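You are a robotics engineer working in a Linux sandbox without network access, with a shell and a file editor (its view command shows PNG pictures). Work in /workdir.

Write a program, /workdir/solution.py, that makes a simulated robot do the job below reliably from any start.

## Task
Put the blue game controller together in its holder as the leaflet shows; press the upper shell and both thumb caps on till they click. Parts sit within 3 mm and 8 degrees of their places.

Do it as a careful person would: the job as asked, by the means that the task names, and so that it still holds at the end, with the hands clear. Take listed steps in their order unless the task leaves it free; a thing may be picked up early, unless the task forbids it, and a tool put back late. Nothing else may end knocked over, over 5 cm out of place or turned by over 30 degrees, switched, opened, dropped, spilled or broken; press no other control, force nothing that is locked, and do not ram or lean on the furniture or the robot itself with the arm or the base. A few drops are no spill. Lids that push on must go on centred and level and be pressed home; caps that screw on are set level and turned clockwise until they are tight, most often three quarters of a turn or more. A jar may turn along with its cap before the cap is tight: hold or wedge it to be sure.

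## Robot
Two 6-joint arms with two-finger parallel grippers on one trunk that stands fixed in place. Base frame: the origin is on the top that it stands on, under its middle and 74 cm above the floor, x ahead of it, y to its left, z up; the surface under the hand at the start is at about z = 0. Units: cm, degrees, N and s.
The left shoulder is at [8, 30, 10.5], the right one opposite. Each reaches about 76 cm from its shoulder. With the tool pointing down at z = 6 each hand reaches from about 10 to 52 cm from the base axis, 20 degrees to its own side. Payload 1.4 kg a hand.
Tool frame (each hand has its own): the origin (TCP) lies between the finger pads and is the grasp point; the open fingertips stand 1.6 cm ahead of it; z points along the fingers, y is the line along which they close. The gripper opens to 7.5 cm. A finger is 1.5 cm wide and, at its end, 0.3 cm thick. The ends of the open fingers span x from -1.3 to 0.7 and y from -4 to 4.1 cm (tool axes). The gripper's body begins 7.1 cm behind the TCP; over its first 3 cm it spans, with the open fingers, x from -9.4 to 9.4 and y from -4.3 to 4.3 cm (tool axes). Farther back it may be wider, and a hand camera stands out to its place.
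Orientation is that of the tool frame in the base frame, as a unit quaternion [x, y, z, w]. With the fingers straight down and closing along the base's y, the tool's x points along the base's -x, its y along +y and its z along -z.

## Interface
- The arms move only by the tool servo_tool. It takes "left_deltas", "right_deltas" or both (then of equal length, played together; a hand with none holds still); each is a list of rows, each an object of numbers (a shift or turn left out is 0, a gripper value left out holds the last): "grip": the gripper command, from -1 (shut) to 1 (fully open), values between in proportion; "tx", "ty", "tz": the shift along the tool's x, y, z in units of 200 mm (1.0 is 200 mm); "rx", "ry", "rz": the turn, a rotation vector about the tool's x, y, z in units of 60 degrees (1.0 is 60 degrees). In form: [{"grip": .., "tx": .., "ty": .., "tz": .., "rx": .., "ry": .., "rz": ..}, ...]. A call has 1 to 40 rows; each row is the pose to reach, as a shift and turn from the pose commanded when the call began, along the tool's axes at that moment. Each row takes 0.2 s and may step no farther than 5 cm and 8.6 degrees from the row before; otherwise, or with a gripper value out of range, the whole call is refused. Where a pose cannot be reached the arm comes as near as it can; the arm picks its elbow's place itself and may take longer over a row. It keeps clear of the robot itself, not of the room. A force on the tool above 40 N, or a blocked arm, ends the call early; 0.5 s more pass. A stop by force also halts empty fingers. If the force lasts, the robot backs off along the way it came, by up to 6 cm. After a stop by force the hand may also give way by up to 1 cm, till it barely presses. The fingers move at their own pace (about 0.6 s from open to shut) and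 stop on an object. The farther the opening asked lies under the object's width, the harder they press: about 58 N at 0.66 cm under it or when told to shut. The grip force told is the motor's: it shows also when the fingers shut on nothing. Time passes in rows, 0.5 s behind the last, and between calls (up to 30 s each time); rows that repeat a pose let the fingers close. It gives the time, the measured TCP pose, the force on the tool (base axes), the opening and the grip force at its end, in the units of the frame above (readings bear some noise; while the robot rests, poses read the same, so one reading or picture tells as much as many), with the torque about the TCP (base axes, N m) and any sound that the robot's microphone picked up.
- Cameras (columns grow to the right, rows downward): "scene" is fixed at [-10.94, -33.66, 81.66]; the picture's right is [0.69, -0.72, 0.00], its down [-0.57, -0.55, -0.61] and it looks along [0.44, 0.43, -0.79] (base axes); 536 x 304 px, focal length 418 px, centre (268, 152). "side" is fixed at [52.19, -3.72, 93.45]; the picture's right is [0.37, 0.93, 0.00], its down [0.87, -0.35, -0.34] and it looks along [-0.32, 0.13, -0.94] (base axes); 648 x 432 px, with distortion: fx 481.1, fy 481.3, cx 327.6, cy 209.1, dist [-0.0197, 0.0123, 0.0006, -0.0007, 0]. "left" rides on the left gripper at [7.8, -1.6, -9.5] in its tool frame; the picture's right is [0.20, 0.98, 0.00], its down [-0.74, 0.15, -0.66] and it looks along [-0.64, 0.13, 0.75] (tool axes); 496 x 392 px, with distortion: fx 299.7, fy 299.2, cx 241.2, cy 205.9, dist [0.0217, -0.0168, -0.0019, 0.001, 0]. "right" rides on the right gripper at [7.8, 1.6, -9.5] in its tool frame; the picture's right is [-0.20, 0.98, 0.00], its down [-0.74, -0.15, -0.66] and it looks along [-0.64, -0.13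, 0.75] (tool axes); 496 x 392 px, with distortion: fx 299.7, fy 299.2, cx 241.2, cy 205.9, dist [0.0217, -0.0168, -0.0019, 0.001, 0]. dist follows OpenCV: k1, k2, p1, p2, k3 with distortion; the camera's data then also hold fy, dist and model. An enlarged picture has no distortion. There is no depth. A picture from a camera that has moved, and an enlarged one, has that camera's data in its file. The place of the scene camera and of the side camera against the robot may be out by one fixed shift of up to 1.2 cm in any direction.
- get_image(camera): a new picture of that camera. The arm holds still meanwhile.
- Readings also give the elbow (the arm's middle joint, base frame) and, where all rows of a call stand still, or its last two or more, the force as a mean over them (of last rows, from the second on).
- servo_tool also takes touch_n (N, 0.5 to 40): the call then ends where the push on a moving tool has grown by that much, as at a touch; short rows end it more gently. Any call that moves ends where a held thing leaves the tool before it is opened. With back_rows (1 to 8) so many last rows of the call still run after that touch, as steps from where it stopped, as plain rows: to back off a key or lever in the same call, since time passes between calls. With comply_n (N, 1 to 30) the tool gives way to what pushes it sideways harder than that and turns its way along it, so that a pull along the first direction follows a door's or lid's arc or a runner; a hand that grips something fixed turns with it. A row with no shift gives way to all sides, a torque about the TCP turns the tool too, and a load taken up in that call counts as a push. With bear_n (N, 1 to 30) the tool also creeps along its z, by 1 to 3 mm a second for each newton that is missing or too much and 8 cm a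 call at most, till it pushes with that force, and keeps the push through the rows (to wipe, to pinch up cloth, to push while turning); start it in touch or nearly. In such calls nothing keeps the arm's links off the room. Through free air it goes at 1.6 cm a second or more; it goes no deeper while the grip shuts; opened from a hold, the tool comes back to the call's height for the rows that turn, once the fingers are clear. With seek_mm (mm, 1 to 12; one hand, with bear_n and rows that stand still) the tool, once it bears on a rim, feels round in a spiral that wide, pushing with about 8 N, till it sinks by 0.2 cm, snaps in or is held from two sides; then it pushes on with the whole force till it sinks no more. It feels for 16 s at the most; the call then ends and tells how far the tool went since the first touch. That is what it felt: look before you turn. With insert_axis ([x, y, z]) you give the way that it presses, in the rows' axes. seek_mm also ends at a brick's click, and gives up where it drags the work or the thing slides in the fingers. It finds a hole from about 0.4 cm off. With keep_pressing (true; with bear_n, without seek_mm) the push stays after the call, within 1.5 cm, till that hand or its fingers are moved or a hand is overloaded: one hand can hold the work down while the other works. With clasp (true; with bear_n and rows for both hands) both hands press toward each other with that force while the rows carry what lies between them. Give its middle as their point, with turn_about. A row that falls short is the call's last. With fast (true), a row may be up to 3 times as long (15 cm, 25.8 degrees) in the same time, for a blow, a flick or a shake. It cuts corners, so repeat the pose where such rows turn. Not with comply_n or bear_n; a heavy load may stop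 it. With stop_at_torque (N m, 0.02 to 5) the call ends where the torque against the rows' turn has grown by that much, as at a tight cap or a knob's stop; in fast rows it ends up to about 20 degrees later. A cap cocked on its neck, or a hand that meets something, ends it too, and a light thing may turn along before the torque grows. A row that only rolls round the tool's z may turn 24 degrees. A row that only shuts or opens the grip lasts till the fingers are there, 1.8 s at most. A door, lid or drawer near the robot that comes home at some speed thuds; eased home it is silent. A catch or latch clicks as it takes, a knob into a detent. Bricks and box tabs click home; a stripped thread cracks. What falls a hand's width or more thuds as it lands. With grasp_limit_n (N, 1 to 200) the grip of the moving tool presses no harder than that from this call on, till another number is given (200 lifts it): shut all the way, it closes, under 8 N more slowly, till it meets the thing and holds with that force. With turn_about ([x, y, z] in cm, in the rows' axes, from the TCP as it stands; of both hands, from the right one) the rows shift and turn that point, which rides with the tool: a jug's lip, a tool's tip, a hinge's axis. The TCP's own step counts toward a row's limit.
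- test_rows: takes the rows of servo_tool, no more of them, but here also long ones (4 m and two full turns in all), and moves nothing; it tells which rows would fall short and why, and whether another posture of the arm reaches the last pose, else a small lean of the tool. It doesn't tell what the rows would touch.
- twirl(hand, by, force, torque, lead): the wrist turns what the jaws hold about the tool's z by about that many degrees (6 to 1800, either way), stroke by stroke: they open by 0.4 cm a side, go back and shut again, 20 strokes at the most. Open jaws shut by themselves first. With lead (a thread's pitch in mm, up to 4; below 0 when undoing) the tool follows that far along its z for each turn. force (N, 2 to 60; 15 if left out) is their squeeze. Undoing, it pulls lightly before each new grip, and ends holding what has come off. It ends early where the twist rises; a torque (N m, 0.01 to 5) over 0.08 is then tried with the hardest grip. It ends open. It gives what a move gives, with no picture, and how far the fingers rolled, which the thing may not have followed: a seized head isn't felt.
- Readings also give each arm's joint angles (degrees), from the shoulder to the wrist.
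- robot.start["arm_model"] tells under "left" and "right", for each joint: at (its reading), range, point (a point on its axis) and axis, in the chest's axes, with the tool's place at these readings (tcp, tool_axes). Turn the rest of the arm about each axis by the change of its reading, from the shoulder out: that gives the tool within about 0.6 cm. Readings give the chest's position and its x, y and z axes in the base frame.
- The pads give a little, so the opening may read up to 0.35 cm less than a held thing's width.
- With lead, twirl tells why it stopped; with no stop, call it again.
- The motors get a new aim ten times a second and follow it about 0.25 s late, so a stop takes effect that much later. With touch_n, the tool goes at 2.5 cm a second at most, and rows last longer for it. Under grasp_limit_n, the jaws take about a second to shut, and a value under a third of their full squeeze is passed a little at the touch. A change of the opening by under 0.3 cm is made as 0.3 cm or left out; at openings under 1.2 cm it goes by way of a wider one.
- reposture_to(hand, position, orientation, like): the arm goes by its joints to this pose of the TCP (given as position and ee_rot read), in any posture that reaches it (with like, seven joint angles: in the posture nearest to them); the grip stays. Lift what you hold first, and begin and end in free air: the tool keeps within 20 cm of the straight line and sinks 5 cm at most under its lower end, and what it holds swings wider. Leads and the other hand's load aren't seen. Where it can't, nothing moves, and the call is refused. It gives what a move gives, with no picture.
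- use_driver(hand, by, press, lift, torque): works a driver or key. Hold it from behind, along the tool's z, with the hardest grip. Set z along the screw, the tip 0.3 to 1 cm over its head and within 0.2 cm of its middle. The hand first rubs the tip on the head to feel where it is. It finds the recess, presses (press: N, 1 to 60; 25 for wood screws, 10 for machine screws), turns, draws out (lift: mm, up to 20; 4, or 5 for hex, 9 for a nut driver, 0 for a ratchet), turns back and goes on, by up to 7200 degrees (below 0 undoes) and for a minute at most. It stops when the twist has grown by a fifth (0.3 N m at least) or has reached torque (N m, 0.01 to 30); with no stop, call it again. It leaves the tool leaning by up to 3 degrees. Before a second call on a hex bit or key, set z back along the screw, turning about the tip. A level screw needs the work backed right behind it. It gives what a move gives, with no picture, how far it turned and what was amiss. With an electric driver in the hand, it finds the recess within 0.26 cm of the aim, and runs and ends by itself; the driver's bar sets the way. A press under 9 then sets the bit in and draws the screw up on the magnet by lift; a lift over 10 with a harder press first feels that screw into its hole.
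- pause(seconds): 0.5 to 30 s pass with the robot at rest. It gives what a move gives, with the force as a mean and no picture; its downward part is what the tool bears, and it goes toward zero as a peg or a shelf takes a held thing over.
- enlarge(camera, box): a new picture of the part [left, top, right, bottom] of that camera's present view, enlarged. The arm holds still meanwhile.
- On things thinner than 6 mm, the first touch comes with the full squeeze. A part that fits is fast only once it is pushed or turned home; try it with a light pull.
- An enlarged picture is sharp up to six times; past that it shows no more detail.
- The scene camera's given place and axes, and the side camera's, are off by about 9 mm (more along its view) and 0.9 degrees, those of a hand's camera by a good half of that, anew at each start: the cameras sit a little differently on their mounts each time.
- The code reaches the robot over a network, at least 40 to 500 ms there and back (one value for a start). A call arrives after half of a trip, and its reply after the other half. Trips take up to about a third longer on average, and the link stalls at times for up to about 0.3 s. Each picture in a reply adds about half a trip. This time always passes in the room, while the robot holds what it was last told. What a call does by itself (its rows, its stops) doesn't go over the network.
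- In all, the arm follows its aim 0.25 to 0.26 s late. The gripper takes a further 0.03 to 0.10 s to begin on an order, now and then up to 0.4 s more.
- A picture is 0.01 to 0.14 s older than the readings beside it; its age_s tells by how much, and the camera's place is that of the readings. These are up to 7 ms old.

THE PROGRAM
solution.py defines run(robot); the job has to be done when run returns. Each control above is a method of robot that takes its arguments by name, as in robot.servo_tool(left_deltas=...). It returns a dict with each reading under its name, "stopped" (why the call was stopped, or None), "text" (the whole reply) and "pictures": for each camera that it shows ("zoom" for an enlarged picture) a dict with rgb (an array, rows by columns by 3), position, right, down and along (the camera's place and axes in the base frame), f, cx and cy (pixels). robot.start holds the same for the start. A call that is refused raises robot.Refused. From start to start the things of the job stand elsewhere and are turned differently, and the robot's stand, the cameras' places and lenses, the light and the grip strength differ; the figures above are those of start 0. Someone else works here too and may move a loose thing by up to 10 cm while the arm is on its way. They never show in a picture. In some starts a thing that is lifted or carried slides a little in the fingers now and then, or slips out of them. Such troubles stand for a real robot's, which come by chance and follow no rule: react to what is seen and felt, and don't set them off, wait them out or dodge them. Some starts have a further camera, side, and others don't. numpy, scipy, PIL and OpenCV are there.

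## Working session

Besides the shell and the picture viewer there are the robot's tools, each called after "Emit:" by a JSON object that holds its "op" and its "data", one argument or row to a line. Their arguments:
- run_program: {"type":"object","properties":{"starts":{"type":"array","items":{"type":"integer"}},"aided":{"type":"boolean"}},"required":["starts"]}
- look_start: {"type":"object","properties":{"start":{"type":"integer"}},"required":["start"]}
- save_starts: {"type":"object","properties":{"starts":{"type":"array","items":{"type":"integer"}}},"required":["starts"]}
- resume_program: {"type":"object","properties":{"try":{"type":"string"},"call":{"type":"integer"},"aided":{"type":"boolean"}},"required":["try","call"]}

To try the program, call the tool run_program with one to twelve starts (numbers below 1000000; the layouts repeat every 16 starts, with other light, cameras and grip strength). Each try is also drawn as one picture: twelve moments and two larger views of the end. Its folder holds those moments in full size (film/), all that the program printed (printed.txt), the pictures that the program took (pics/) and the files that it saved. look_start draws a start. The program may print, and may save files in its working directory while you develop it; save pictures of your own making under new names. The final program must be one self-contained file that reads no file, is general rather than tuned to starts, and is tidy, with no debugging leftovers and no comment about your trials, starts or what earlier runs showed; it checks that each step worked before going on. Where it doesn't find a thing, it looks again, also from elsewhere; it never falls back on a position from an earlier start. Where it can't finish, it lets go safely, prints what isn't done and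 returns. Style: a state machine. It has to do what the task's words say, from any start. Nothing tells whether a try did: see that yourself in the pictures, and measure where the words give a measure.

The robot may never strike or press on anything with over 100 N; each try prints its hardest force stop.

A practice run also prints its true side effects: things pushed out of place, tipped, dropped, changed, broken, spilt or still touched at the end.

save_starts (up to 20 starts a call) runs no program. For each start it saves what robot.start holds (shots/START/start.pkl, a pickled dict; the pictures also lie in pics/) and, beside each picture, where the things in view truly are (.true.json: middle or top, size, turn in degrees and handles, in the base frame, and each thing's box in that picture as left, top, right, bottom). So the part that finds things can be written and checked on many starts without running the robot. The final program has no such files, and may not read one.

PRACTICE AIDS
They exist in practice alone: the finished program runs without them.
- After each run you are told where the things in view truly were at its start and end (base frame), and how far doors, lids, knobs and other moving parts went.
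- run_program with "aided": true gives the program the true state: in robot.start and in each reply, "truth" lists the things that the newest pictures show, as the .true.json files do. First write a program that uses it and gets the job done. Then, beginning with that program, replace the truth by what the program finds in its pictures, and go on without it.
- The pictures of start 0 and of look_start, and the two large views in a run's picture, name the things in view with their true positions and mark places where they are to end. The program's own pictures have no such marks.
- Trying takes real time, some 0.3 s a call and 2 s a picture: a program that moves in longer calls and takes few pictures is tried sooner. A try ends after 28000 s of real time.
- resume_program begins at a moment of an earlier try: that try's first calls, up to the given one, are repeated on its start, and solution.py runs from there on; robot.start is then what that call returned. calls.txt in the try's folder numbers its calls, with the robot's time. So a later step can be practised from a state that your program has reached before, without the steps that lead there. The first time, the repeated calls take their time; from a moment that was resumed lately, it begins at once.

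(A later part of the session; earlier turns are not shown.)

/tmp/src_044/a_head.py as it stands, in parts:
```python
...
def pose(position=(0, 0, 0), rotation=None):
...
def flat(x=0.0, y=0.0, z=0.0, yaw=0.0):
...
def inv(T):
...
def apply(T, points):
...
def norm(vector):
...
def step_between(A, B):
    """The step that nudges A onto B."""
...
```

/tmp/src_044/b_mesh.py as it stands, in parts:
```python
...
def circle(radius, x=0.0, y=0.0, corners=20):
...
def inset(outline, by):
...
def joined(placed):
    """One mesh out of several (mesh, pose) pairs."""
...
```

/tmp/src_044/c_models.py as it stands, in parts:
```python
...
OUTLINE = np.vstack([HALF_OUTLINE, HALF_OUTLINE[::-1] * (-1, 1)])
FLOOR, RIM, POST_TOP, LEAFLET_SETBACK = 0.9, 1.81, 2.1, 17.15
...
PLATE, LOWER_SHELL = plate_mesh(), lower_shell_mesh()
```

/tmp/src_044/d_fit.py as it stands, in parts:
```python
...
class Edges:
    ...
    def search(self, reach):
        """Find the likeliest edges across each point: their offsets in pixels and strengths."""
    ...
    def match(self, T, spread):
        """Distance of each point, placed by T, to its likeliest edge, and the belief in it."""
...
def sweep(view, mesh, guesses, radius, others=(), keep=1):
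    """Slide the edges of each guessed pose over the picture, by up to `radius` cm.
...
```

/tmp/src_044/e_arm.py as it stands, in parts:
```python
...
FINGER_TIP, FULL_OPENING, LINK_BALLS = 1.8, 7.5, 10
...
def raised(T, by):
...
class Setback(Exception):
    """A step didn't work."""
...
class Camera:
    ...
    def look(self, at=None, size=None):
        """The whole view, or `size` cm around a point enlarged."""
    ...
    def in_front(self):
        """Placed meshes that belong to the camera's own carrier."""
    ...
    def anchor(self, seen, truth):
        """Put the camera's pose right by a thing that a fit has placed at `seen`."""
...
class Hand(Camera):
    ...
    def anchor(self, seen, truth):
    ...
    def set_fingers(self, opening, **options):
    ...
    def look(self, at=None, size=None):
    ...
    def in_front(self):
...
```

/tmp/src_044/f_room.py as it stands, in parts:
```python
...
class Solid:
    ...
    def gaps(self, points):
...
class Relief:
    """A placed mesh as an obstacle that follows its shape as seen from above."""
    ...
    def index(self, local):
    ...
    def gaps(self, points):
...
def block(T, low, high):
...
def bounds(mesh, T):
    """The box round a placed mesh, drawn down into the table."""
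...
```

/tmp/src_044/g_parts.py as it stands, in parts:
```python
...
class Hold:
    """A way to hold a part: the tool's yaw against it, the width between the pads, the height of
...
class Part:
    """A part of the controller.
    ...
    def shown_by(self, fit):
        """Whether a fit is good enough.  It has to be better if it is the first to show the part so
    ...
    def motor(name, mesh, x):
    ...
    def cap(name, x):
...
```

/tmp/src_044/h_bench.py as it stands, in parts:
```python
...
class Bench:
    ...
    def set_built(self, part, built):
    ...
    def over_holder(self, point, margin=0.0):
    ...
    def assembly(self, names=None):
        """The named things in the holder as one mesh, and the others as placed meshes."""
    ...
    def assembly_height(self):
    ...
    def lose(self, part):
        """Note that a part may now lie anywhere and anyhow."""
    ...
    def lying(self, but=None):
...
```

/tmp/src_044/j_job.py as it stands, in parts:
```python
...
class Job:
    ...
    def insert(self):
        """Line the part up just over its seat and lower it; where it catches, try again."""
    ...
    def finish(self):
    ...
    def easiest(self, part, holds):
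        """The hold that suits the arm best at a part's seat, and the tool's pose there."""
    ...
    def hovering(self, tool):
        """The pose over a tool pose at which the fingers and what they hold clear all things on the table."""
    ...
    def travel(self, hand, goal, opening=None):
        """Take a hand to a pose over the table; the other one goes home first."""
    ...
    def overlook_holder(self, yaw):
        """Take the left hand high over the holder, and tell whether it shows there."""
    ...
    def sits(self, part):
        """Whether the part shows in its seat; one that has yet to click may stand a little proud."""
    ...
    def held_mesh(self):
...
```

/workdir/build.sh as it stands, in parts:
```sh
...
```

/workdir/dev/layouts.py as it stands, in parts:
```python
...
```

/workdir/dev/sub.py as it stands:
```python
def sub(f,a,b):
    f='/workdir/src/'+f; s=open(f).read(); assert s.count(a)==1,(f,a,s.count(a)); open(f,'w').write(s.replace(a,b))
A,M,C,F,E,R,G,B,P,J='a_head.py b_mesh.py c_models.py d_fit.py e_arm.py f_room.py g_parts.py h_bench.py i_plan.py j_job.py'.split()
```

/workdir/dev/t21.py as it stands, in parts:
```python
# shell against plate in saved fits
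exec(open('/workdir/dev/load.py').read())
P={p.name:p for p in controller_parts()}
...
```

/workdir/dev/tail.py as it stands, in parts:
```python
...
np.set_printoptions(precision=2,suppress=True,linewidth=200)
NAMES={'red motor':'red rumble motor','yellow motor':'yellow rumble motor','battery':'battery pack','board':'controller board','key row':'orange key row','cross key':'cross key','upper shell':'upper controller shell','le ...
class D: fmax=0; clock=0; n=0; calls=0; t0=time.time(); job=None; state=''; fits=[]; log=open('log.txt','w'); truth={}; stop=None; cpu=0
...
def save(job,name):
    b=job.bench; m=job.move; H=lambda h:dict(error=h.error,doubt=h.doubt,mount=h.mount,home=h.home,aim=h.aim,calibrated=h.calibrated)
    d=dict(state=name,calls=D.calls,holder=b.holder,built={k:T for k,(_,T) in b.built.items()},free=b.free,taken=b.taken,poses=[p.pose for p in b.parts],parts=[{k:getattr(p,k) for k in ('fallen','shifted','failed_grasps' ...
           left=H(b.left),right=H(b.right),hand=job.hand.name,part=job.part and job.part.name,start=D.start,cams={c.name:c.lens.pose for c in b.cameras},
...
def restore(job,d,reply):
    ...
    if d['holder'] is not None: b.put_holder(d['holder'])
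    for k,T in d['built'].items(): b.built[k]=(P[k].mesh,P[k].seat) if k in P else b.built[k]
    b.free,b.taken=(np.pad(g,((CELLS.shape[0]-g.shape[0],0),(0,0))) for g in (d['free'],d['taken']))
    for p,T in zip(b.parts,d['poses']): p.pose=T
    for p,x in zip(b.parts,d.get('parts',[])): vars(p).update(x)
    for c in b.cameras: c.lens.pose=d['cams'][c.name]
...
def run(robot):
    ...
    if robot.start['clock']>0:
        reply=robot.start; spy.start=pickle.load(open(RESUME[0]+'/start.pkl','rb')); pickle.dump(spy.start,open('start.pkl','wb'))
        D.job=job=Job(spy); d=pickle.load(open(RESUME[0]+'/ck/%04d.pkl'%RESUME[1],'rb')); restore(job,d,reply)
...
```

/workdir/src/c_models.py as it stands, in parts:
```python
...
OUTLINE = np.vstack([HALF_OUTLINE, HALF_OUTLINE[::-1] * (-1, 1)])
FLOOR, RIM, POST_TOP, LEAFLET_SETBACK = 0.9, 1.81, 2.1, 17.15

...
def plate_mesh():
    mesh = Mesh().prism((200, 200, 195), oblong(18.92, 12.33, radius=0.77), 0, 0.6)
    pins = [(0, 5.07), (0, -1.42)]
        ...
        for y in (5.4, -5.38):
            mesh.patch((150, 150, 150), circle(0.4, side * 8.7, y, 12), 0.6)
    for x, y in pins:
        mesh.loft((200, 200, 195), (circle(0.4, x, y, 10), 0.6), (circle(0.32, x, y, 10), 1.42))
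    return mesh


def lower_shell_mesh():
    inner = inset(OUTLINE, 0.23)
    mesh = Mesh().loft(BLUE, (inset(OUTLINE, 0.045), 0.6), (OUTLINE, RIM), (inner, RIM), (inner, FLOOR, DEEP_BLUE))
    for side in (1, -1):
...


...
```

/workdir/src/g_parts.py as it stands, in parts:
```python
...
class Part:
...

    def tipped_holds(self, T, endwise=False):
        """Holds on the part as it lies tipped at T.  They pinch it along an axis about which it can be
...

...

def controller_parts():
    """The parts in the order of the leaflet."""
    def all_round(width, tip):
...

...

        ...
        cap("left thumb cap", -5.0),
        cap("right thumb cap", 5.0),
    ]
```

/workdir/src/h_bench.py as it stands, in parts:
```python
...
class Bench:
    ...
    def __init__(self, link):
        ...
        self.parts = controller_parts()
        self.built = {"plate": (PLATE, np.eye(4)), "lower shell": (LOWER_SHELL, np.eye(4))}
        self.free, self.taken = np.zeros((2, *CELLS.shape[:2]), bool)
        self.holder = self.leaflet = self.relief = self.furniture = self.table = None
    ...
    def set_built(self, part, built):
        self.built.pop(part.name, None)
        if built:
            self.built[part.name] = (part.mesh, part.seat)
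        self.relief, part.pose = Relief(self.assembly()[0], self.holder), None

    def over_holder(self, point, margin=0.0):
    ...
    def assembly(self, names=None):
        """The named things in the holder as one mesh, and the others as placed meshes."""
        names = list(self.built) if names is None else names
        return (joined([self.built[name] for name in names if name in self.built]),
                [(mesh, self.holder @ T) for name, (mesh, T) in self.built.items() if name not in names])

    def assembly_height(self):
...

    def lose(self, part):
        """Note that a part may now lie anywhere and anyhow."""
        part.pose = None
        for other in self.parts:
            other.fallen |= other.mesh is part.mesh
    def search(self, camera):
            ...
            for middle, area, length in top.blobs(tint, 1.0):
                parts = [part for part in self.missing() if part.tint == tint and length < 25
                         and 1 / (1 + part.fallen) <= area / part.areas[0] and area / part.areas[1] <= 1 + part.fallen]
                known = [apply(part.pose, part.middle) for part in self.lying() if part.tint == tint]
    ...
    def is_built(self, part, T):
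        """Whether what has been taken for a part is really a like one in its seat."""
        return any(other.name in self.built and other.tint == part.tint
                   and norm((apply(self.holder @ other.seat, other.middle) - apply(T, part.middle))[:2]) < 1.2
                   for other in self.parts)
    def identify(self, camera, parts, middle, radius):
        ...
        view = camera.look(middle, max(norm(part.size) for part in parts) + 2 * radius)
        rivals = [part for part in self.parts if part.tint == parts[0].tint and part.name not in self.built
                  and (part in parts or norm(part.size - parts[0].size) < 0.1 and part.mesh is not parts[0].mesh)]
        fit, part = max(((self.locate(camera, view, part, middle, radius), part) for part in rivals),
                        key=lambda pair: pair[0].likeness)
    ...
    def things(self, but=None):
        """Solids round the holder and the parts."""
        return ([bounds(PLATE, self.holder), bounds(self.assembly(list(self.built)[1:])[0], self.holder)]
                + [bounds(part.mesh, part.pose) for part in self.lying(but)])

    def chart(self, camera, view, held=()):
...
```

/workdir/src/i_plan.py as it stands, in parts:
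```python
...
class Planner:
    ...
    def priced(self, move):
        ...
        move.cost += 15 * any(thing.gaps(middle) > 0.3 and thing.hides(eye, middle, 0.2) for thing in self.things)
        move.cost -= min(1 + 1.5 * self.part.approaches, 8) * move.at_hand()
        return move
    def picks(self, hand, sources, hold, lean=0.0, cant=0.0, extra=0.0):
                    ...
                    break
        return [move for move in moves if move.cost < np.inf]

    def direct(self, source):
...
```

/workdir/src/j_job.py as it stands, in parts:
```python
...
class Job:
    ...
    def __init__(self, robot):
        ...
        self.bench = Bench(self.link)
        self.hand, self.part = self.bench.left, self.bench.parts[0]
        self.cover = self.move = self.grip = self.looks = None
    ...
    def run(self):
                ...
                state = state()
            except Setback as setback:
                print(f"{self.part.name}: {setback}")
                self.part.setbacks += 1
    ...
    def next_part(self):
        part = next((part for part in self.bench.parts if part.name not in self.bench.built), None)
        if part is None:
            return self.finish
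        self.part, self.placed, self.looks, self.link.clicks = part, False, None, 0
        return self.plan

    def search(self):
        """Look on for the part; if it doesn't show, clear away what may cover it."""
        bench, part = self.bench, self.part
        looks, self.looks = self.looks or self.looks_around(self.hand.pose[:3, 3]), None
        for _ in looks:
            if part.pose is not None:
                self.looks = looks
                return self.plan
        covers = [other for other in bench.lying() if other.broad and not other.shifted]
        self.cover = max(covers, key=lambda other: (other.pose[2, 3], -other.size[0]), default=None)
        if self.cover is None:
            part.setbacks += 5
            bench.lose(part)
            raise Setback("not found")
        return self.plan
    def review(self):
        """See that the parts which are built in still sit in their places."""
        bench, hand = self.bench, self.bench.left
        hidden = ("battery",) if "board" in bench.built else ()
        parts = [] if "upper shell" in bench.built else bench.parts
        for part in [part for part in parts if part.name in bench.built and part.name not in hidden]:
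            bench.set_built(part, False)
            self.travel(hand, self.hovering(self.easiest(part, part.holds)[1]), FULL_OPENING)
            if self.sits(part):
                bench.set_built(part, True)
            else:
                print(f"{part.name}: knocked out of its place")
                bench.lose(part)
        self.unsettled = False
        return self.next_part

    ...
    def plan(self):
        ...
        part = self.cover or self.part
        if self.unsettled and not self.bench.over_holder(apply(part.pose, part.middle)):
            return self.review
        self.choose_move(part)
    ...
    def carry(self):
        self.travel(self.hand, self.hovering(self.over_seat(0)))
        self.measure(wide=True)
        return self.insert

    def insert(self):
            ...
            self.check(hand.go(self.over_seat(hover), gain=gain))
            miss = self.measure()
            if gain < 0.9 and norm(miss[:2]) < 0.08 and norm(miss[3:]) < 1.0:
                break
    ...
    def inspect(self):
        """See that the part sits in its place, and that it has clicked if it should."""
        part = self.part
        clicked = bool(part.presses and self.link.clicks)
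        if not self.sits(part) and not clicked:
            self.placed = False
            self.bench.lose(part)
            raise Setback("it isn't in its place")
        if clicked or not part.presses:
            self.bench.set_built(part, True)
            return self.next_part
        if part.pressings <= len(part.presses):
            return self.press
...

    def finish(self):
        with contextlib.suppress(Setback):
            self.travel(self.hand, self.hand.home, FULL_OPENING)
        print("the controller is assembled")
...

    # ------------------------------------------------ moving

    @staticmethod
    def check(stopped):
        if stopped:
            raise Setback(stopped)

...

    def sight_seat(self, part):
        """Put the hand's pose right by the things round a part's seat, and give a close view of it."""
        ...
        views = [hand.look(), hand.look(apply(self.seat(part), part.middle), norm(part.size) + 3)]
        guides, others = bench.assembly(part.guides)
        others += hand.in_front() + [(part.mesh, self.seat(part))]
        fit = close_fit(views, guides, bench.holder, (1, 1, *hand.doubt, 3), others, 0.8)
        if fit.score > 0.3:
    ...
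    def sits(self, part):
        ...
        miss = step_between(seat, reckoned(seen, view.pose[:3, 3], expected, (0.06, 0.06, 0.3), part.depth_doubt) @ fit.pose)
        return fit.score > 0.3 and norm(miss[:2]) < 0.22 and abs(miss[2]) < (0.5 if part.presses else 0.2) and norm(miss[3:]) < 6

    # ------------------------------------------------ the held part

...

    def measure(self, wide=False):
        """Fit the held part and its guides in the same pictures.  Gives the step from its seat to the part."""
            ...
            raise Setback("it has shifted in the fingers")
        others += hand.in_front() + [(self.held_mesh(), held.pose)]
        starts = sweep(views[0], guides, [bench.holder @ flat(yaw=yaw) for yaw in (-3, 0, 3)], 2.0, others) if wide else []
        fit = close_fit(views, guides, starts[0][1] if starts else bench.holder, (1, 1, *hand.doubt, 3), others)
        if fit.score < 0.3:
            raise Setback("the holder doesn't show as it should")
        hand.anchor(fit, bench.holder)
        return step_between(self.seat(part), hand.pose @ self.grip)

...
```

```bash
cd /workdir && cat > /tmp/ed.py <<'E'
import sys; sys.path.insert(0,'/workdir/dev')
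from sub import *
# models
sub(C,'FLOOR, RIM, POST_TOP, LEAFLET_SETBACK = 0.9, 1.81, 2.1, 17.15','PLATE_TOP, FLOOR, RIM, POST_TOP, LEAFLET_SETBACK = 0.6, 0.9, 1.81, 2.1, 17.15')
sub(C,'radius=0.77), 0, 0.6)','radius=0.77), 0, PLATE_TOP)')
sub(C,'y, 12), 0.6)\n    for x, y in pins','y, 12), PLATE_TOP)\n    for x, y in pins')
sub(C,'(circle(0.4, x, y, 10), 0.6)','(circle(0.4, x, y, 10), PLATE_TOP)')
sub(C,'(inset(OUTLINE, 0.045), 0.6)','(inset(OUTLINE, 0.045), PLATE_TOP)')
# parts
sub(G,'''    def tipped_holds(self''','''    def resembles(self, other):
        return other.tint == self.tint and norm(other.size - self.size) < 0.1

    def tipped_holds(self''')
sub(G,'''def controller_parts():
    """The parts in the order of the leaflet."""''','''def shell_with(parts):
    """The lower shell and some parts in it, as one part's mesh."""
    placed = [(LOWER_SHELL, np.eye(4))] + [(part.mesh, part.seat) for part in parts]
    return joined([(mesh, raised(T, -PLATE_TOP)) for mesh, T in placed])


def controller_parts():
    """The parts in the order of the leaflet."""''')
sub(G,'''    return [
        motor("red''','''    parts = [
        motor("red''')
sub(G,'''        cap("right thumb cap", 5.0),
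    ]
''','''        cap("right thumb cap", 5.0),
    ]
    return [Part("lower shell", shell_with(parts), 360, (), "blue", (35, 190), flat(z=PLATE_TOP), 0.85, ("plate",),
                 [Hold(0, 5.59, 0.3, (-2.1, 1.83)), Hold(180, 5.59, 0.3, (2.1, 1.83))], home=0.3)] + parts
''')
# bench
sub(B,'''        self.built = {"plate": (PLATE, np.eye(4)), "lower shell": (LOWER_SHELL, np.eye(4))}
''','''        self.shell, self.built = self.parts[0], {"lower shell"}
''')
sub(B,'''        self.built.pop(part.name, None)
        if built:
            self.built[part.name] = (part.mesh, part.seat)
        self.relief, part.pose = Relief(self.assembly()[0], self.holder), None
''','''        """Note whether a part is in its seat.  The lower shell takes along what is built into it."""
        self.built = self.built | {part.name} if built else self.built - {part.name}
        self.relief, part.pose = Relief(self.assembly()[0], self.holder), None
        self.shell.mesh = shell_with(self.contents())

    def contents(self):
        return [part for part in self.parts[1:] if part.name in self.built]

    def exposed(self):
        """The built parts that nothing covers or holds fast: the lower shell, then the others from the top down."""
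        inside = [part for part in self.contents()[::-1] if part.name != "battery" or "board" not in self.built]
        if "lower shell" not in self.built:
            return []
        return [self.shell] if "upper shell" in self.built else [self.shell, *inside]
''')
sub(B,'''        """The named things in the holder as one mesh, and the others as placed meshes."""
        names = list(self.built) if names is None else names
        return (joined([self.built[name] for name in names if name in self.built]),
                [(mesh, self.holder @ T) for name, (mesh, T) in self.built.items() if name not in names])
''','''        """The named things in the holder (or else all of them) as one mesh, and the others as placed meshes."""
        things = {"plate": (PLATE, np.eye(4))}
        if "lower shell" in self.built:
            things["lower shell"] = LOWER_SHELL, np.eye(4)
            things.update({part.name: (part.mesh, part.seat) for part in self.contents()})
        names = [name for name in names or () if name in things] or list(things)
        return (joined([things[name] for name in names]),
                [(mesh, self.holder @ T) for name, (mesh, T) in things.items() if name not in names])
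''')
sub(B,'''    def lose(self, part):
        """Note that a part may now lie anywhere and anyhow."""
        part.pose = None
''','''    def lose(self, part, seen_at=None):
        """Note that a part may now lie anywhere and anyhow."""
        part.pose = seen_at
''')
sub(B,'other.name in self.built and other.tint == part.tint\n','other.name in self.built and other.resembles(part)\n')
sub(B,'''        rivals = [part for part in self.parts if part.tint == parts[0].tint and part.name not in self.built
                  and (part in parts or norm(part.size - parts[0].size) < 0.1 and part.mesh is not parts[0].mesh)]
''','''        rivals = [part for part in self.parts if part.name not in self.built
                  and (part in parts or part.resembles(parts[0]) and part.mesh is not parts[0].mesh)]
''')
sub(B,'''        return ([bounds(PLATE, self.holder), bounds(self.assembly(list(self.built)[1:])[0], self.holder)]
                + [bounds(part.mesh, part.pose) for part in self.lying(but)])
''','''        shell = block(self.holder, (*OUTLINE.min(0), -5), (*OUTLINE.max(0), self.assembly_height()))
        return [bounds(PLATE, self.holder), shell] + [bounds(part.mesh, part.pose) for part in self.lying(but)]
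''')
# planner: the fingers must not shut on the shell's wall
sub(P,'''        move.cost -= min(1 + 1.5''','''        shutting = [(x, side * width / 2, FINGER_TIP) for x in (0.7, -0.44) for side in (1, -1)
                    for width in np.arange(move.hold.width + 0.2, move.opening, 0.2)]
        move.cost += 30 * any(self.bench.relief.gaps(apply(tool, np.reshape(shutting, (-1, 3)))) < 0)
        move.cost -= min(1 + 1.5''')
# job
sub(J,'self.bench.left, self.bench.parts[0]','self.bench.left, self.bench.shell')
sub(J,'''            except Setback as setback:
''','''            except (Setback, ValueError) as setback:
''')
sub(J,'''        if part is None:
            return self.finish
        self.part, self.placed, self.looks, self.link.clicks = part, False, None, 0
        return self.plan
''','''        if part is None:
            return self.finish
        self.turn_to(part)
        return self.plan
''')
sub(J,'''        """See that the parts which are built in still sit in their places."""
        bench, hand = self.bench, self.bench.left
        hidden = ("battery",) if "board" in bench.built else ()
        parts = [] if "upper shell" in bench.built else bench.parts
        for part in [part for part in parts if part.name in bench.built and part.name not in hidden]:
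            bench.set_built(part, False)
            self.travel(hand, self.hovering(self.easiest(part, part.holds)[1]), FULL_OPENING)
            if self.sits(part):
                bench.set_built(part, True)
            else:
                print(f"{part.name}: knocked out of its place")
                bench.lose(part)
        self.unsettled = False
''','''        """See that the parts which are built in still sit in their places."""
        for part in self.bench.exposed():
            self.confirm(part)
        self.unsettled = False
''')
sub(J,'''        if self.unsettled and not self.bench.over_holder(apply(part.pose, part.middle)):
''','''        if self.unsettled and part is self.part and not self.bench.over_holder(apply(part.pose, part.middle)):
''')
sub(J,'''        self.measure(wide=True)
''','''        self.measure()
''')
sub(J,'''        part = self.part
        clicked = bool(part.presses and self.link.clicks)
        if not self.sits(part) and not clicked:
            self.placed = False
            self.bench.lose(part)
            raise Setback("it isn't in its place")
        if clicked or not part.presses:
            self.bench.set_built(part, True)
            return self.next_part
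''','''        bench, part = self.bench, self.part
        clicked = bool(part.presses and self.link.clicks)
        seated, seen_at = self.examine(part)
        if not (seated or clicked):
            self.placed = False
            bench.lose(part, seen_at)
            raise Setback("it isn't in its place")
        if clicked or not part.presses:
            bench.set_built(part, True)
            self.unsettled |= any(later.name in bench.built for later in bench.parts[bench.parts.index(part) + 1:])
            return self.review if self.unsettled else self.next_part
''')
sub(J,'''    def finish(self):
        with''','''    def finish(self):
        self.confirm(self.bench.shell)
        with''')
sub(J,'''    # ------------------------------------------------ moving

''','''    # ------------------------------------------------ moving

    def turn_to(self, part):
        self.part, self.placed, self.looks, self.link.clicks = part, False, None, 0

''')
s=open('/workdir/src/'+J).read()
a=s.index('    def sight_seat(self'); b=s.index('    # ------------------------------------------------ the held part')
s=s[:a]+'''    def anchor_at_guides(self, part, views, in_front):
        """Put the hand's pose right by the things round a part's seat, if the views show them."""
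        bench, hand = self.bench, self.hand
        guides, others = bench.assembly(part.guides)
        others, slack = others + hand.in_front() + [in_front], (1, 1, *hand.doubt, 3)
        fit = close_fit(views, guides, bench.holder, slack, others)
        if fit.score < 0.55:
            starts = sweep(views[0], guides, [bench.holder @ flat(yaw=yaw) for yaw in (-3, 0, 3)], 2.5, others)
            fit = max([fit] + [close_fit(views, guides, T, slack, others) for _, T in starts], key=lambda fit: fit.score)
        if fit.score > 0.3:
            hand.anchor(fit, bench.holder)
        return fit.score > 0.3

    def sight_seat(self, part):
        """Give a close view of a part's seat."""
        hand = self.hand
        hand.set_fingers(FULL_OPENING)
        views = [hand.look(), hand.look(apply(self.seat(part), part.middle), norm(part.size) + 3)]
        self.anchor_at_guides(part, views, (part.mesh, self.seat(part)))
        views[1].pose = hand.pose @ hand.mount
        return views[1]

    def examine(self, part):
        """Whether the part shows in its seat, and its pose if it shows at all.  One that has yet to
        click may stand a little proud."""
        view, seat = self.sight_seat(part), self.seat(part)
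        others = self.hand.in_front() + [(self.bench.assembly()[0], self.bench.holder)]
        fit = close_fit([view], part.mesh, seat, (0.2, 0.2, 0.2, 3, 3, 0.01 if part.round else 3), others)
        seen, expected = (apply(T, part.middle) for T in (fit.pose, seat))
        miss = step_between(seat, reckoned(seen, view.pose[:3, 3], expected, (0.06, 0.06, 0.3), part.depth_doubt) @ fit.pose)
        seated = norm(miss[:2]) < 0.22 and abs(miss[2]) < (0.5 if part.presses else part.home + 0.02) and norm(miss[3:]) < 6
        return seated and fit.score > 0.3, fit.pose if part.shown_by(fit) else None

    def confirm(self, part):
        """Look whether a part that has been built in is still in its seat; if not, it is the next to be built in."""
        bench = self.bench
        if part is bench.shell:
            self.overlook_holder(0)
        else:
            self.travel(bench.left, self.hovering(self.easiest(part, part.holds)[1]), FULL_OPENING)
        bench.set_built(part, False)
        seated, seen_at = self.examine(part)
        if not seated:
            self.turn_to(part)
            bench.lose(part, seen_at)
            raise Setback("it has been knocked out of its place")
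        bench.set_built(part, True)

'''+s[b:]
open('/workdir/src/'+J,'w').write(s)
sub(J,'def measure(self, wide=False):','def measure(self):')
sub(J,'''        guides, others = bench.assembly(part.guides)
        held = self.fit_held(views[::-1] if part.broad else views[1:], others + [(guides, bench.holder)])
''','''        held = self.fit_held(views[::-1] if part.broad else views[1:], [(bench.assembly()[0], bench.holder)])
''')
sub(J,'''        others += hand.in_front() + [(self.held_mesh(), held.pose)]
        starts = sweep(views[0], guides, [bench.holder @ flat(yaw=yaw) for yaw in (-3, 0, 3)], 2.0, others) if wide else []
        fit = close_fit(views, guides, starts[0][1] if starts else bench.holder, (1, 1, *hand.doubt, 3), others)
        if fit.score < 0.3:
            raise Setback("the holder doesn't show as it should")
        hand.anchor(fit, bench.holder)
''','''        if not self.anchor_at_guides(part, views, (self.held_mesh(), held.pose)):
            raise Setback("the holder doesn't show as it should")
''')
# dev tail
T='../dev/tail.py'
sub(T,"built={k:T for k,(_,T) in b.built.items()}","built=set(b.built)")
sub(T,"    for k,T in d['built'].items(): b.built[k]=(P[k].mesh,P[k].seat) if k in P else b.built[k]\n","    b.built=set(d['built'])-{'plate'}; b.shell.mesh=shell_with(b.contents())\n")
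sub(T,"for p,T in zip(b.parts,d['poses']): p.pose=T","for p,T in zip(b.parts[::-1],d['poses'][::-1]): p.pose=T")
sub(T,"for p,x in zip(b.parts,d.get('parts',[])): vars(p).update(x)","for p,x in zip(b.parts[::-1],d.get('parts',[])[::-1]): vars(p).update(x)")
sub(T,"NAMES={'red motor'","NAMES={'lower shell':'lower controller shell','red motor'")
E
python3 /tmp/ed.py && ./build.sh dev/tail.py && python3 dev/stats.py 039 2>&1 | tail -40
```

```text
slide? 039_start41 142 insert key row 0.72 [ 0.18  0.02 -0.05  0.19 -4.16  0.16]
slide? 039_start41 146 insert key row 0.70 [ 0.14  0.02 -0.03  0.41 -3.51  0.21]
slide? 039_start41 201 insert left thumb cap 0.37 [-0.28 -0.06  0.32 -0.15  0.62  0.  ]
slide? 039_start43 228 insert left thumb cap 0.59 [-0.14 -0.12  0.25  0.21  0.84 -0.  ]
slide? 039_start44 240 insert left thumb cap 0.54 [-0.18  0.07  0.24  0.41  0.44  0.  ]
slide? 039_start44 280 set_aside right thumb cap 0.51 [-0.2   0.24  0.29 -0.33 -0.4   0.  ]
slide? 039_start44 297 insert right thumb cap 0.58 [-0.22 -0.03  0.26  0.07  1.06  0.  ]
slide? 039_start44 324 insert right thumb cap 0.58 [-0.2  -0.04  0.29  0.29  0.03 -0.  ]
slide? 039_start44 326 insert right thumb cap 0.58 [-0.19 -0.03  0.28  0.1   0.01 -0.  ]
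slide? 039_start44 328 insert right thumb cap 0.59 [-0.19 -0.04  0.27  0.01  0.03  0.  ]
slide? 039_start44 330 insert right thumb cap 0.58 [-0.18 -0.03  0.25 -0.03  0.01  0.  ]
slide? 039_start44 332 insert right thumb cap 0.58 [-0.19 -0.04  0.26 -0.06  0.31 -0.  ]
slide? 039_start44 367 insert right thumb cap 0.56 [-0.18 -0.03  0.24  0.05  0.37 -0.  ]
slide? 039_start44 394 insert right thumb cap 0.59 [-0.18 -0.03  0.26  0.19  0.04  0.  ]
slide? 039_start46 144 insert key row 0.61 [-0.04  0.28  0.3   2.02 -0.63  0.1 ]
slide? 039_start46 146 insert key row 0.61 [-0.04  0.2   0.23  0.43  0.53 -0.14]
slide? 039_start46 221 insert left thumb cap 0.43 [-0.36 -0.06  0.4  -0.17  1.41  0.01]
slide? 039_start47 168 insert key row 0.51 [-0.17  0.22  0.23  1.2   2.86  0.18]
slide? 039_start50 199 carry left thumb cap 0.54 [-0.19  0.06  0.24 -0.02  0.11 -0.  ]
slide? 039_start56 213 insert left thumb cap 0.30 [-0.34  0.09  0.42 -0.21  0.96  0.  ]
slide? 039_start56 225 carry left thumb cap 0.48 [-0.18  0.05  0.24 -0.73  0.29 -0.  ]
slide? 039_start56 242 insert left thumb cap 0.49 [-0.27  0.08  0.31  1.05  0.63  0.01]
slide? 039_start56 262 insert right thumb cap 0.51 [-0.22  0.09  0.27  0.7   0.93 -0.  ]
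slide? 039_start57 233 insert left thumb cap 0.55 [-0.23 -0.03  0.24  0.15  0.91  0.  ]
slide? 039_start57 246 set_aside right thumb cap 0.60 [-0.04 -0.29  0.23  0.22  0.34  0.  ]
score approach locate  battery min 0.01 med 0.84 n 21
score carry measure assembly red motor min 0.38 med 0.69 n 12
score come_down come_down  upper shell min 0.10 med 0.79 n 61
score insert fit_held assembly left thumb cap min 0.30 med 0.53 n 77
score insert measure assembly key row min 0.33 med 0.71 n 66
score insert measure assembly red motor min 0.39 med 0.66 n 48
taps battery [4, 3, 3, 4, 3, 6, 5, 3, 3, 4, 3, 5]
taps board [3, 3, 3, 3, 4, 3, 3, 3, 3, 3, 4, 3]
taps cross key [3, 5, 3, 3, 4, 3, 3, 4, 5, 3, 5, 4]
taps key row [3, 5, 6, 4, 3, 5, 9, 11, 5, 5, 4, 6]
taps left thumb cap [6, 3, 3, 4, 6, 6, 5, 4, 6, 4, 6, 3, 7]
taps red motor [4, 3, 4, 4, 4, 5, 5, 6, 3, 4, 3, 3]
taps right thumb cap [3, 3, 4, 5, 5, 5, 5, 5, 8, 5, 5, 4, 6, 3, 5, 5]
taps upper shell [5, 4, 4, 3, 3, 4, 5, 4, 5, 5, 3, 3]
taps yellow motor [4, 5, 5, 2, 5, 5, 4, 3, 4, 3, 3, 4, 3]
```

```bash
cd /workdir && nproc && cat > dev/t22.py <<'E'
# narrow-first anchoring against the old wide one
exec(open('/workdir/dev/load.py').read())
import re, multiprocessing as mp
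def jobs():
    for d in sorted(glob.glob('/workdir/runs/039_*')+glob.glob('/workdir/runs/044_*')):
        st=None
        for l in open(d+'/log.txt'):
            m=re.match(r'\[(\d+) .*?\] == (\w+) (.*) \(t',l)
            if m: st=m.groups()
            m=re.search(r'#(\d+) measure',l)
            if m and st[1]=='carry': yield d,st,int(m.group(1))
def one(j):
    d,st,n=j; holder=pickle.load(open(d+'/ck/%04d.pkl'%int(st[0]),'rb'))['holder']
    vs,mesh,guess,slack,others,T=loadfit(glob.glob(d+'/f/%03d_measure*.pkl'%n)[0])
    old=float(glob.glob(d+'/f/%03d_measure*.pkl'%n)[0][-8:-4])
    f=close_fit(vs,mesh,holder,slack,others); s0=f.score
    if f.score<0.55:
        starts=sweep(vs[0],mesh,[holder@flat(yaw=y) for y in (-3,0,3)],2.5,others)
        f=max([f]+[close_fit(vs,mesh,S,slack,others) for _,S in starts],key=lambda f:f.score)
    return d[-11:],st[2],old,s0,f.score,step_between(T,f.pose),norm(step_between(holder,T)[:3])
with mp.Pool(8) as p: R=p.map(one,list(jobs()))
print(len(R),'narrow ok',sum(r[3]>=0.55 for r in R))
for r in R:
    if norm(r[5][:3])>0.2 or norm(r[5][3:])>1.2 or r[4]<r[2]-0.04: print(r[0],r[1],'old %.2f narrow %.2f new %.2f'%r[2:5],r[5],'%.1f'%r[6])
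E
OMP_NUM_THREADS=1 timeout 570 python3 dev/t22.py
```

```text
2
209 narrow ok 182
039_start44 red motor old 0.38 narrow 0.41 new 0.41 [ 0.23 -0.25 -0.38 -1.51 -1.76 -1.09] 1.1
039_start63 board old 0.70 narrow 0.61 new 0.61 [ 0.05  0.06 -0.19  1.41  0.59  0.55] 0.9
044_start48 yellow motor old 0.72 narrow 0.66 new 0.66 [-0.03 -0.    0.05 -0.25  0.39 -0.16] 0.8
044_start51 red motor old 0.09 narrow 0.04 new 0.06 [ 0.92 -2.   -0.    0.48 -1.4  -5.06] 2.8
044_start51 red motor old 0.07 narrow 0.04 new 0.08 [ 0.17 -0.32 -0.03  0.52  0.01 -0.99] 2.6
044_start51 red motor old 0.08 narrow 0.04 new 0.06 [ 0.78 -1.27 -0.32  0.62 -0.41 -3.45] 2.5
044_start51 red motor old 0.06 narrow 0.04 new 0.06 [ 0.45 -0.24 -0.07  0.63  0.31 -3.41] 2.3
044_start51 red motor old 0.08 narrow 0.04 new 0.10 [ 0.36  0.13 -0.41  0.47 -0.54  0.4 ] 2.5
044_start51 red motor old 0.09 narrow 0.04 new 0.07 [ 0.56 -1.61 -0.03  0.57  0.02 -5.39] 2.6
044_start51 red motor old 0.06 narrow 0.04 new 0.08 [ 0.23 -0.19  0.07  0.77 -1.03 -2.27] 2.5
044_start51 red motor old 0.06 narrow 0.04 new 0.06 [ 0.32 -0.42  0.08  0.76 -1.17 -4.06] 2.4
```

```bash
cd /workdir && cat > dev/t23.py <<'E'
# shell-in-holder check on saved overlook views
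exec(open('/workdir/dev/load.py').read())
import re, multiprocessing as mp
PARTS=controller_parts()
def jobs():
    for d in sorted(glob.glob('/workdir/runs/039_*')+glob.glob('/workdir/runs/04[34]_*')):
        st=None; k=0
        for l in open(d+'/log.txt'):
            m=re.match(r'\[(\d+) .*?\] == (\w+) (.*) \(t',l)
            if m: st=m.groups()
            m=re.search(r'#(\d+) sight_holder assembly score (\S+)',l)
            if m and (st[1]=='take_bearings' and '039' in d or st[1]=='search' and float(m.group(2))>.42): yield d,st,int(m.group(1))
def one(j):
    d,st,n=j; ck=pickle.load(open(d+'/ck/%04d.pkl'%int(st[0]),'rb'))
    vs,mesh,guess,slack,others,T=loadfit(glob.glob(d+'/f/%03d_sight_holder*.pkl'%n)[0])
    if not others: return None
    tool=inv(T)@others[0][1]
    if norm(tool[:3,3]-(0,0,13))>2.5: return None
    m=shell_with([p for p in PARTS[1:] if p.name in ck['built']]); sh=PARTS[0]
    g=close_fit(vs,PLATE,T,(1,1,.1,.4,.4,3),others+[(m,T@sh.seat)]); seat=g.pose@sh.seat
    f=close_fit(vs,m,seat,(.2,.2,.2,3,3,3),others+[(PLATE,g.pose)])
    seen,expected=(apply(X,sh.middle) for X in (f.pose,seat))
    miss=step_between(seat,reckoned(seen,vs[0].pose[:3,3],expected,(.06,.06,.3),sh.depth_doubt)@f.pose)
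    return d[-11:],len(ck['built']),'plate %.2f shell %.2f'%(g.score,f.score),miss
with mp.Pool(2) as p:
    for r in p.map(one,list(jobs())):
        if r: print(*r)
E
OMP_NUM_THREADS=1 timeout 570 python3 dev/t23.py
```

```text
039_start41 2 plate 0.85 shell 0.70 [-0.    0.01 -0.02  0.02  0.11  0.  ]
039_start43 2 plate 0.86 shell 0.74 [-0.01  0.01  0.    0.05  0.06  0.02]
039_start46 2 plate 0.87 shell 0.72 [-0.    0.01 -0.01  0.03  0.2   0.07]
039_start56 2 plate 0.86 shell 0.68 [ 0.01  0.01 -0.03 -0.04  0.35  0.  ]
039_start57 2 plate 0.89 shell 0.70 [-0.01  0.02 -0.02 -0.11  0.14  0.02]
043_start51 6 plate 0.82 shell 0.61 [-0.01  0.04 -0.04 -0.13  0.45 -0.18]
043_start51 6 plate 0.83 shell 0.61 [-0.01  0.03 -0.04 -0.04  0.34 -0.12]
043_start51 6 plate 0.83 shell 0.62 [-0.02  0.04 -0.04 -0.12  0.47 -0.14]
043_start51 6 plate 0.85 shell 0.62 [-0.02  0.03 -0.04 -0.    0.51 -0.11]
043_start51 6 plate 0.83 shell 0.61 [-0.01  0.03 -0.04  0.01  0.4  -0.12]
043_start51 6 plate 0.84 shell 0.62 [-0.02  0.04 -0.04 -0.1   0.48 -0.15]
043_start51 6 plate 0.84 shell 0.61 [-0.01  0.04 -0.03 -0.09  0.4  -0.16]
043_start51 6 plate 0.83 shell 0.61 [-0.02  0.03 -0.03 -0.1   0.41 -0.17]
043_start51 6 plate 0.85 shell 0.61 [-0.01  0.03 -0.03 -0.15  0.39 -0.2 ]
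043_start51 6 plate 0.83 shell 0.61 [-0.02  0.04 -0.04 -0.14  0.41 -0.18]
043_start51 6 plate 0.84 shell 0.63 [-0.02  0.04 -0.04 -0.02  0.5  -0.16]
043_start51 6 plate 0.84 shell 0.62 [-0.02  0.04 -0.04 -0.03  0.42 -0.12]
043_start51 6 plate 0.82 shell 0.61 [-0.01  0.03 -0.03 -0.12  0.34 -0.15]
043_start51 6 plate 0.84 shell 0.61 [-0.01  0.03 -0.03 -0.13  0.37 -0.16]
043_start51 6 plate 0.85 shell 0.60 [-0.01  0.03 -0.03 -0.02  0.39 -0.12]
043_start51 6 plate 0.84 shell 0.62 [-0.01  0.03 -0.04  0.    0.34 -0.09]
043_start51 6 plate 0.84 shell 0.62 [-0.01  0.03 -0.04 -0.09  0.49 -0.17]
043_start53 3 plate 0.89 shell 0.71 [ 0.    0.03  0.01 -0.07  0.24 -0.31]
043_start53 3 plate 0.88 shell 0.70 [ 0.01  0.01 -0.    0.13  0.06 -0.3 ]
043_start53 3 plate 0.88 shell 0.65 [ 0.01  0.02  0.01 -0.03  0.22 -0.17]
043_start53 3 plate 0.68 shell 0.65 [ 0.01  0.01 -0.01  0.15 -0.03 -0.19]
043_start53 3 plate 0.88 shell 0.70 [ 0.01  0.02  0.01  0.01  0.27 -0.15]
043_start53 3 plate 0.89 shell 0.71 [ 0.01  0.01 -0.01  0.15  0.02 -0.16]
043_start54 5 plate 0.88 shell 0.53 [-0.04  0.05  0.    0.44  0.14  0.11]
043_start54 4 plate 0.89 shell 0.72 [-0.03  0.05 -0.    0.2   0.07  0.03]
043_start58 7 plate 0.88 shell 0.71 [-0.04  0.05 -0.    0.17  0.31  0.03]
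043_start58 7 plate 0.88 shell 0.71 [-0.05  0.06  0.02  0.32  0.29 -0.04]
043_start58 7 plate 0.89 shell 0.71 [-0.04  0.06  0.    0.17  0.23  0.03]
043_start58 7 plate 0.88 shell 0.72 [-0.05  0.06  0.02  0.3   0.23 -0.02]
043_start58 7 plate 0.89 shell 0.72 [-0.04  0.05 -0.    0.17  0.32  0.04]
043_start58 7 plate 0.89 shell 0.71 [-0.05  0.06  0.03  0.35  0.2  -0.03]
043_start59 3 plate 0.86 shell 0.68 [-0.   -0.03 -0.01 -0.25  0.26 -0.46]
043_start59 3 plate 0.89 shell 0.69 [ 0.   -0.05 -0.01  0.02  0.27 -0.43]
043_start59 3 plate 0.86 shell 0.69 [-0.   -0.03 -0.   -0.28  0.26 -0.44]
043_start59 3 plate 0.90 shell 0.69 [ 0.   -0.05 -0.01  0.06  0.27 -0.39]
043_start59 3 plate 0.87 shell 0.69 [-0.   -0.03 -0.   -0.24  0.27 -0.41]
043_start59 3 plate 0.88 shell 0.69 [ 0.01 -0.05 -0.02 -0.02  0.2  -0.38]
043_start61 5 plate 0.78 shell 0.65 [-0.03 -0.01 -0.01  0.08 -0.03 -0.03]
043_start62 9 plate 0.79 shell 0.71 [ 0.05 -0.   -0.04  0.03  0.    0.32]
043_start62 9 plate 0.81 shell 0.69 [ 0.01 -0.05 -0.   -0.05  0.3   0.34]
044_start17 2 plate 0.88 shell 0.68 [ 0.01  0.01 -0.04  0.08  0.24  0.03]
044_start17 2 plate 0.85 shell 0.67 [ 0.   -0.01 -0.03  0.    0.16 -0.02]
044_start17 3 plate 0.85 shell 0.66 [-0.01 -0.02 -0.03 -0.2   0.24  0.1 ]
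044_start17 3 plate 0.86 shell 0.66 [-0.   -0.05 -0.04 -0.03  0.26  0.14]
044_start22 9 plate 0.83 shell 0.75 [-0.04 -0.01 -0.01  0.31  0.44 -0.02]
044_start22 9 plate 0.85 shell 0.74 [-0.05 -0.02 -0.01 -0.16  0.54 -0.23]
044_start22 9 plate 0.80 shell 0.73 [ 0.05 -0.02  0.01 -0.07  0.22 -0.07]
044_start22 9 plate 0.82 shell 0.74 [ 0.04 -0.01  0.    0.03  0.22 -0.09]
044_start22 10 plate 0.82 shell 0.72 [ 0.04 -0.02  0.02 -0.31  0.23 -0.2 ]
044_start48 3 plate 0.86 shell 0.69 [-0.03  0.02 -0.02 -0.06  0.19  0.15]
044_start48 3 plate 0.87 shell 0.68 [-0.03  0.01 -0.01  0.21  0.28  0.18]
044_start48 9 plate 0.77 shell 0.68 [ 0.02 -0.02 -0.01  0.09  0.36  0.31]
044_start48 10 plate 0.81 shell 0.69 [ 0.01 -0.02 -0.01 -0.19  0.34  0.37]
044_start48 10 plate 0.82 shell 0.67 [-0.01 -0.06  0.   -0.12  0.51  0.37]
044_start51 2 plate 0.83 shell 0.64 [ 0.01 -0.01 -0.05  0.1   0.23  0.03]
044_start52 9 plate 0.78 shell 0.73 [ 0.03  0.04 -0.04  0.36  0.17  0.44]
044_start52 9 plate 0.79 shell 0.72 [-0.    0.03 -0.    0.05  0.34  0.28]
044_start53 4 plate 0.88 shell 0.72 [ 0.01 -0.03 -0.   -0.18 -0.04  0.17]
044_start53 7 plate 0.87 shell 0.70 [-0.01 -0.02 -0.02  0.09  0.33 -0.03]
044_start53 7 plate 0.89 shell 0.68 [-0.02 -0.02  0.01  0.31  0.01  0.01]
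044_start53 10 plate 0.80 shell 0.70 [-0.05 -0.04  0.   -0.12  0.53  0.15]
044_start54 4 plate 0.89 shell 0.68 [-0.02  0.06  0.01  0.19  0.12  0.31]
044_start54 4 plate 0.88 shell 0.57 [-0.01 -0.05  0.02 -0.4   0.37 -0.6 ]
044_start54 4 plate 0.86 shell 0.55 [-0.01 -0.06  0.01 -0.06  0.28 -0.5 ]
044_start55 6 plate 0.86 shell 0.69 [-0.03 -0.02 -0.01 -0.29  0.4   0.03]
044_start55 9 plate 0.81 shell 0.71 [-0.05 -0.01 -0.01  0.33  0.65  0.13]
044_start58 2 plate 0.87 shell 0.75 [-0.01  0.    0.01  0.02  0.07  0.03]
044_start58 2 plate 0.87 shell 0.72 [-0.01 -0.    0.02  0.1  -0.02  0.  ]
044_start59 3 plate 0.86 shell 0.69 [-0.02  0.   -0.01 -0.07  0.38  0.07]
044_start59 3 plate 0.87 shell 0.70 [-0.02 -0.01 -0.02  0.06  0.34  0.05]
044_start62 2 plate 0.86 shell 0.66 [ 0.01  0.01 -0.04  0.12  0.29  0.05]
044_start62 2 plate 0.86 shell 0.65 [ 0.   -0.01 -0.04  0.07  0.36  0.  ]
```

```bash
cd /workdir && cat > /tmp/ed.py <<'E'
import sys; sys.path.insert(0,'/workdir/dev')
from sub import *
sub(J,'(0.5 if part.presses else part.home + 0.02)','(0.5 if part.presses else 0.2)')
sub(G,'(2.1, 1.83))], home=0.3)','(2.1, 1.83))], home=0.25)')
sub('../dev/tail.py',"        reply=robot.start; spy.start","""        global RESUME
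        if isinstance(RESUME,list): RESUME=min(RESUME,key=lambda r:abs(float(open(r[0]+'/calls.txt').readlines()[r[1]-1].split()[1])-robot.start['clock']))
        reply=robot.start; spy.start""")
E
python3 /tmp/ed.py; head -2 runs/044_start55/calls.txt; cat > /tmp/res.py <<'E'
R_='/workdir/runs/044_start'
RESUME=[(R_+'55',661,'review'),(R_+'51',119,'review'),(R_+'17',532,'review'),(R_+'54',464,'review')]
def _stop(s,n):
    if n in ('recover','give_up') and s.bench.holder is not None and s.part.setbacks<8:
        post(s); os.rename('post.jpg','post%04d.jpg'%D.calls)
    return s.part.setbacks>8
D.stop=_stop
E
./build.sh dev/tail.py /tmp/res.py; ls runs/044_start55/ck/0661* runs/044_start51/ck/0119* runs/044_start17/ck/0532* runs/044_start54/ck/0464*; cat dev/ck.py; cat dev/r.py
```

```text
1 0.3 s get_image
2 0.8 s enlarge
runs/044_start17/ck/0532.pkl
runs/044_start51/ck/0119.pkl
runs/044_start54/ck/0464.pkl
runs/044_start55/ck/0661.pkl
exec(open('/workdir/dev/load.py').read())
_src=open('/workdir/dev/tail.py').read()
exec(_src[_src.index('def restore'):_src.index('def wrap_state')])
class D: calls=0
def from_ck(run,calls):
    class R: start=pickle.load(open(f'/workdir/runs/{run}/start.pkl','rb'))
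    job=Job(R); d=pickle.load(open(f'/workdir/runs/{run}/ck/%04d.pkl'%calls,'rb')); restore(job,d,None); return job
def _stop(s,n):
    if n in ('recover','give_up') and s.bench.holder is not None:
        post(s); os.rename('post.jpg','post%04d.jpg'%D.calls)
    return D.calls>1500
D.stop=_stop
```

Emit:
{"op": "resume_program", "data": {
  "try": "044_start55",
  "call": 661
}}

```text
start 55: the program ran to its end; ended at 1173 s after 226 calls; force stops 0; side effects: none; picture: runs/045_start55/film.png
truly, at the start (base frame, cm): red rumble motor middle [16.6, 0.3, 1.2], turned 105.0 degrees; yellow rumble motor middle [45.6, 20.8, 1.2], turned 177.0 degrees; battery pack middle [30.4, 39.7, 0.6], turned -94.0 degrees; controller board middle [18.3, 30.5, 1.1], turned -88.0 degrees; cross key middle [13.1, 24.4, 0.9], turned -93.0 degrees; orange key row middle [28.1, 10.0, 0.9], turned -105.0 degrees; upper controller shell middle [35.4, -6.4, 1.0], turned -86.0 degrees; thumb cap middle [37.1, -23.3, 0.9], turned -83.0 degrees; thumb cap middle [23.3, -9.0, 0.9], turned 172.0 degrees; small board rest middle [46.5, 31.0, 0.7], turned -90.0 degrees; keypad board middle [47.0, -35.0, 2.4], turned -90.0 degrees; key switch middle [33.2, -25.5, 0.8], turned -90.0 degrees; key switch middle [33.2, -35.5, 0.8], turned -90.0 degrees; key switch middle [27.4, -30.5, 0.8], turned -90.0 degrees; lower controller shell middle [36.8, 12.0, 1.7], turned -90.0 degrees; keypad case middle [36.2, -50.0, 1.0], turned -90.0 degrees
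truly, at the end (base frame, cm): controller board middle [38.2, 15.3, 3.6], turned -86.0 degrees; cross key middle [37.5, 15.3, 3.7], turned 4.0 degrees; orange key row middle [39.7, 15.4, 3.7], turned -86.0 degrees; upper controller shell middle [36.5, 15.3, 3.3], turned -86.0 degrees; thumb cap middle [38.6, 10.3, 4.4], turned 98.0 degrees; thumb cap middle [37.9, 20.2, 5.1], turned -69.0 degrees; key switch middle [33.2, -25.5, 0.8], turned -90.0 degrees; keypad board middle [47.0, -35.0, 2.4], turned -90.0 degrees; small board rest middle [46.5, 31.0, 0.7], turned -90.0 degrees; key switch middle [33.2, -35.5, 0.8], turned -90.0 degrees; long board rest middle [47.0, -35.0, 0.7], turned -90.0 degrees; key switch middle [27.4, -30.5, 0.8], turned -90.0 degrees; lower controller shell middle [36.5, 15.3, 2.2], turned -86.0 degrees; keypad case middle [36.2, -50.0, 1.0], turned -90.0 degrees; thumb cap rest middle [49.0, -5.0, 0.7], turned -90.0 degrees; leaflet middle [63.6, -50.0, 13.3], turned -90.0 degrees
right thumb cap: the right thumb cap isn't where it was seen
the controller is assembled
```

Emit:
{"op": "resume_program", "data": {
  "try": "044_start51",
  "call": 119
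}}

```text
start 51: the program ran to its end; ended at 1668 s after 1092 calls; force stops 0; side effects: none; picture: runs/046_start51/film.png
truly, at the start (base frame, cm): red rumble motor middle [44.0, 24.4, 1.2], turned -179.0 degrees; yellow rumble motor middle [19.0, 31.0, 1.2], turned -131.0 degrees; battery pack middle [22.8, 37.6, 0.6], turned 142.0 degrees; controller board middle [38.4, 38.6, 1.1], turned -171.0 degrees; cross key middle [32.4, 9.0, 0.9], turned -158.0 degrees; orange key row middle [28.2, 29.0, 0.9], turned 64.0 degrees; upper controller shell middle [36.0, -5.1, 1.0], turned 149.0 degrees; thumb cap middle [22.6, 13.1, 0.9], turned 42.0 degrees; thumb cap middle [22.4, 21.5, 0.9], turned -176.0 degrees; lower controller shell middle [36.8, 22.0, 1.7], turned -90.0 degrees; small board rest middle [45.5, 34.5, 0.7], turned -101.0 degrees; keypad board middle [47.0, -25.0, 2.4], turned -90.0 degrees; key switch middle [33.2, -25.5, 0.8], turned -90.0 degrees; long board rest middle [47.0, -25.0, 0.7], turned -90.0 degrees; keypad case middle [36.2, -40.0, 1.0], turned -90.0 degrees; key switch middle [32.8, -20.5, 0.8], turned -90.0 degrees
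truly, at the end (base frame, cm): red rumble motor middle [34.3, 27.9, 2.1], turned -164.0 degrees; yellow rumble motor middle [34.3, 16.1, 2.1], turned 158.0 degrees; battery pack middle [38.5, 22.0, 1.5], turned 90.0 degrees; controller board middle [38.5, 22.0, 3.2], turned -91.0 degrees; cross key middle [37.7, 22.0, 3.2], turned -91.0 degrees; orange key row middle [40.0, 22.0, 3.2], turned 90.0 degrees; upper controller shell middle [36.8, 22.1, 2.8], turned -90.0 degrees; thumb cap middle [38.5, 17.0, 4.3], turned 50.0 degrees; thumb cap middle [38.6, 27.0, 4.3], turned -167.0 degrees; lower controller shell middle [36.8, 22.1, 1.7], turned -90.0 degrees; small board rest middle [45.6, 34.5, 0.7], turned -101.0 degrees; keypad board middle [47.0, -25.0, 2.4], turned -90.0 degrees; key switch middle [33.2, -25.5, 0.8], turned -90.0 degrees; long board rest middle [47.0, -25.0, 0.7], turned -90.0 degrees; keypad case middle [36.2, -40.0, 1.0], turned -90.0 degrees; key switch middle [32.8, -20.5, 0.8], turned -90.0 degrees
lower shell: it has been knocked out of its place
lower shell: the lower shell isn't where it was seen
red motor: the red motor isn't where it was seen
red motor: stopped in row 4 (left hand): the held thing left the tool; the commanded pose is now the measured one
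red motor: slipped out of the fingers
the controller is assembled
```

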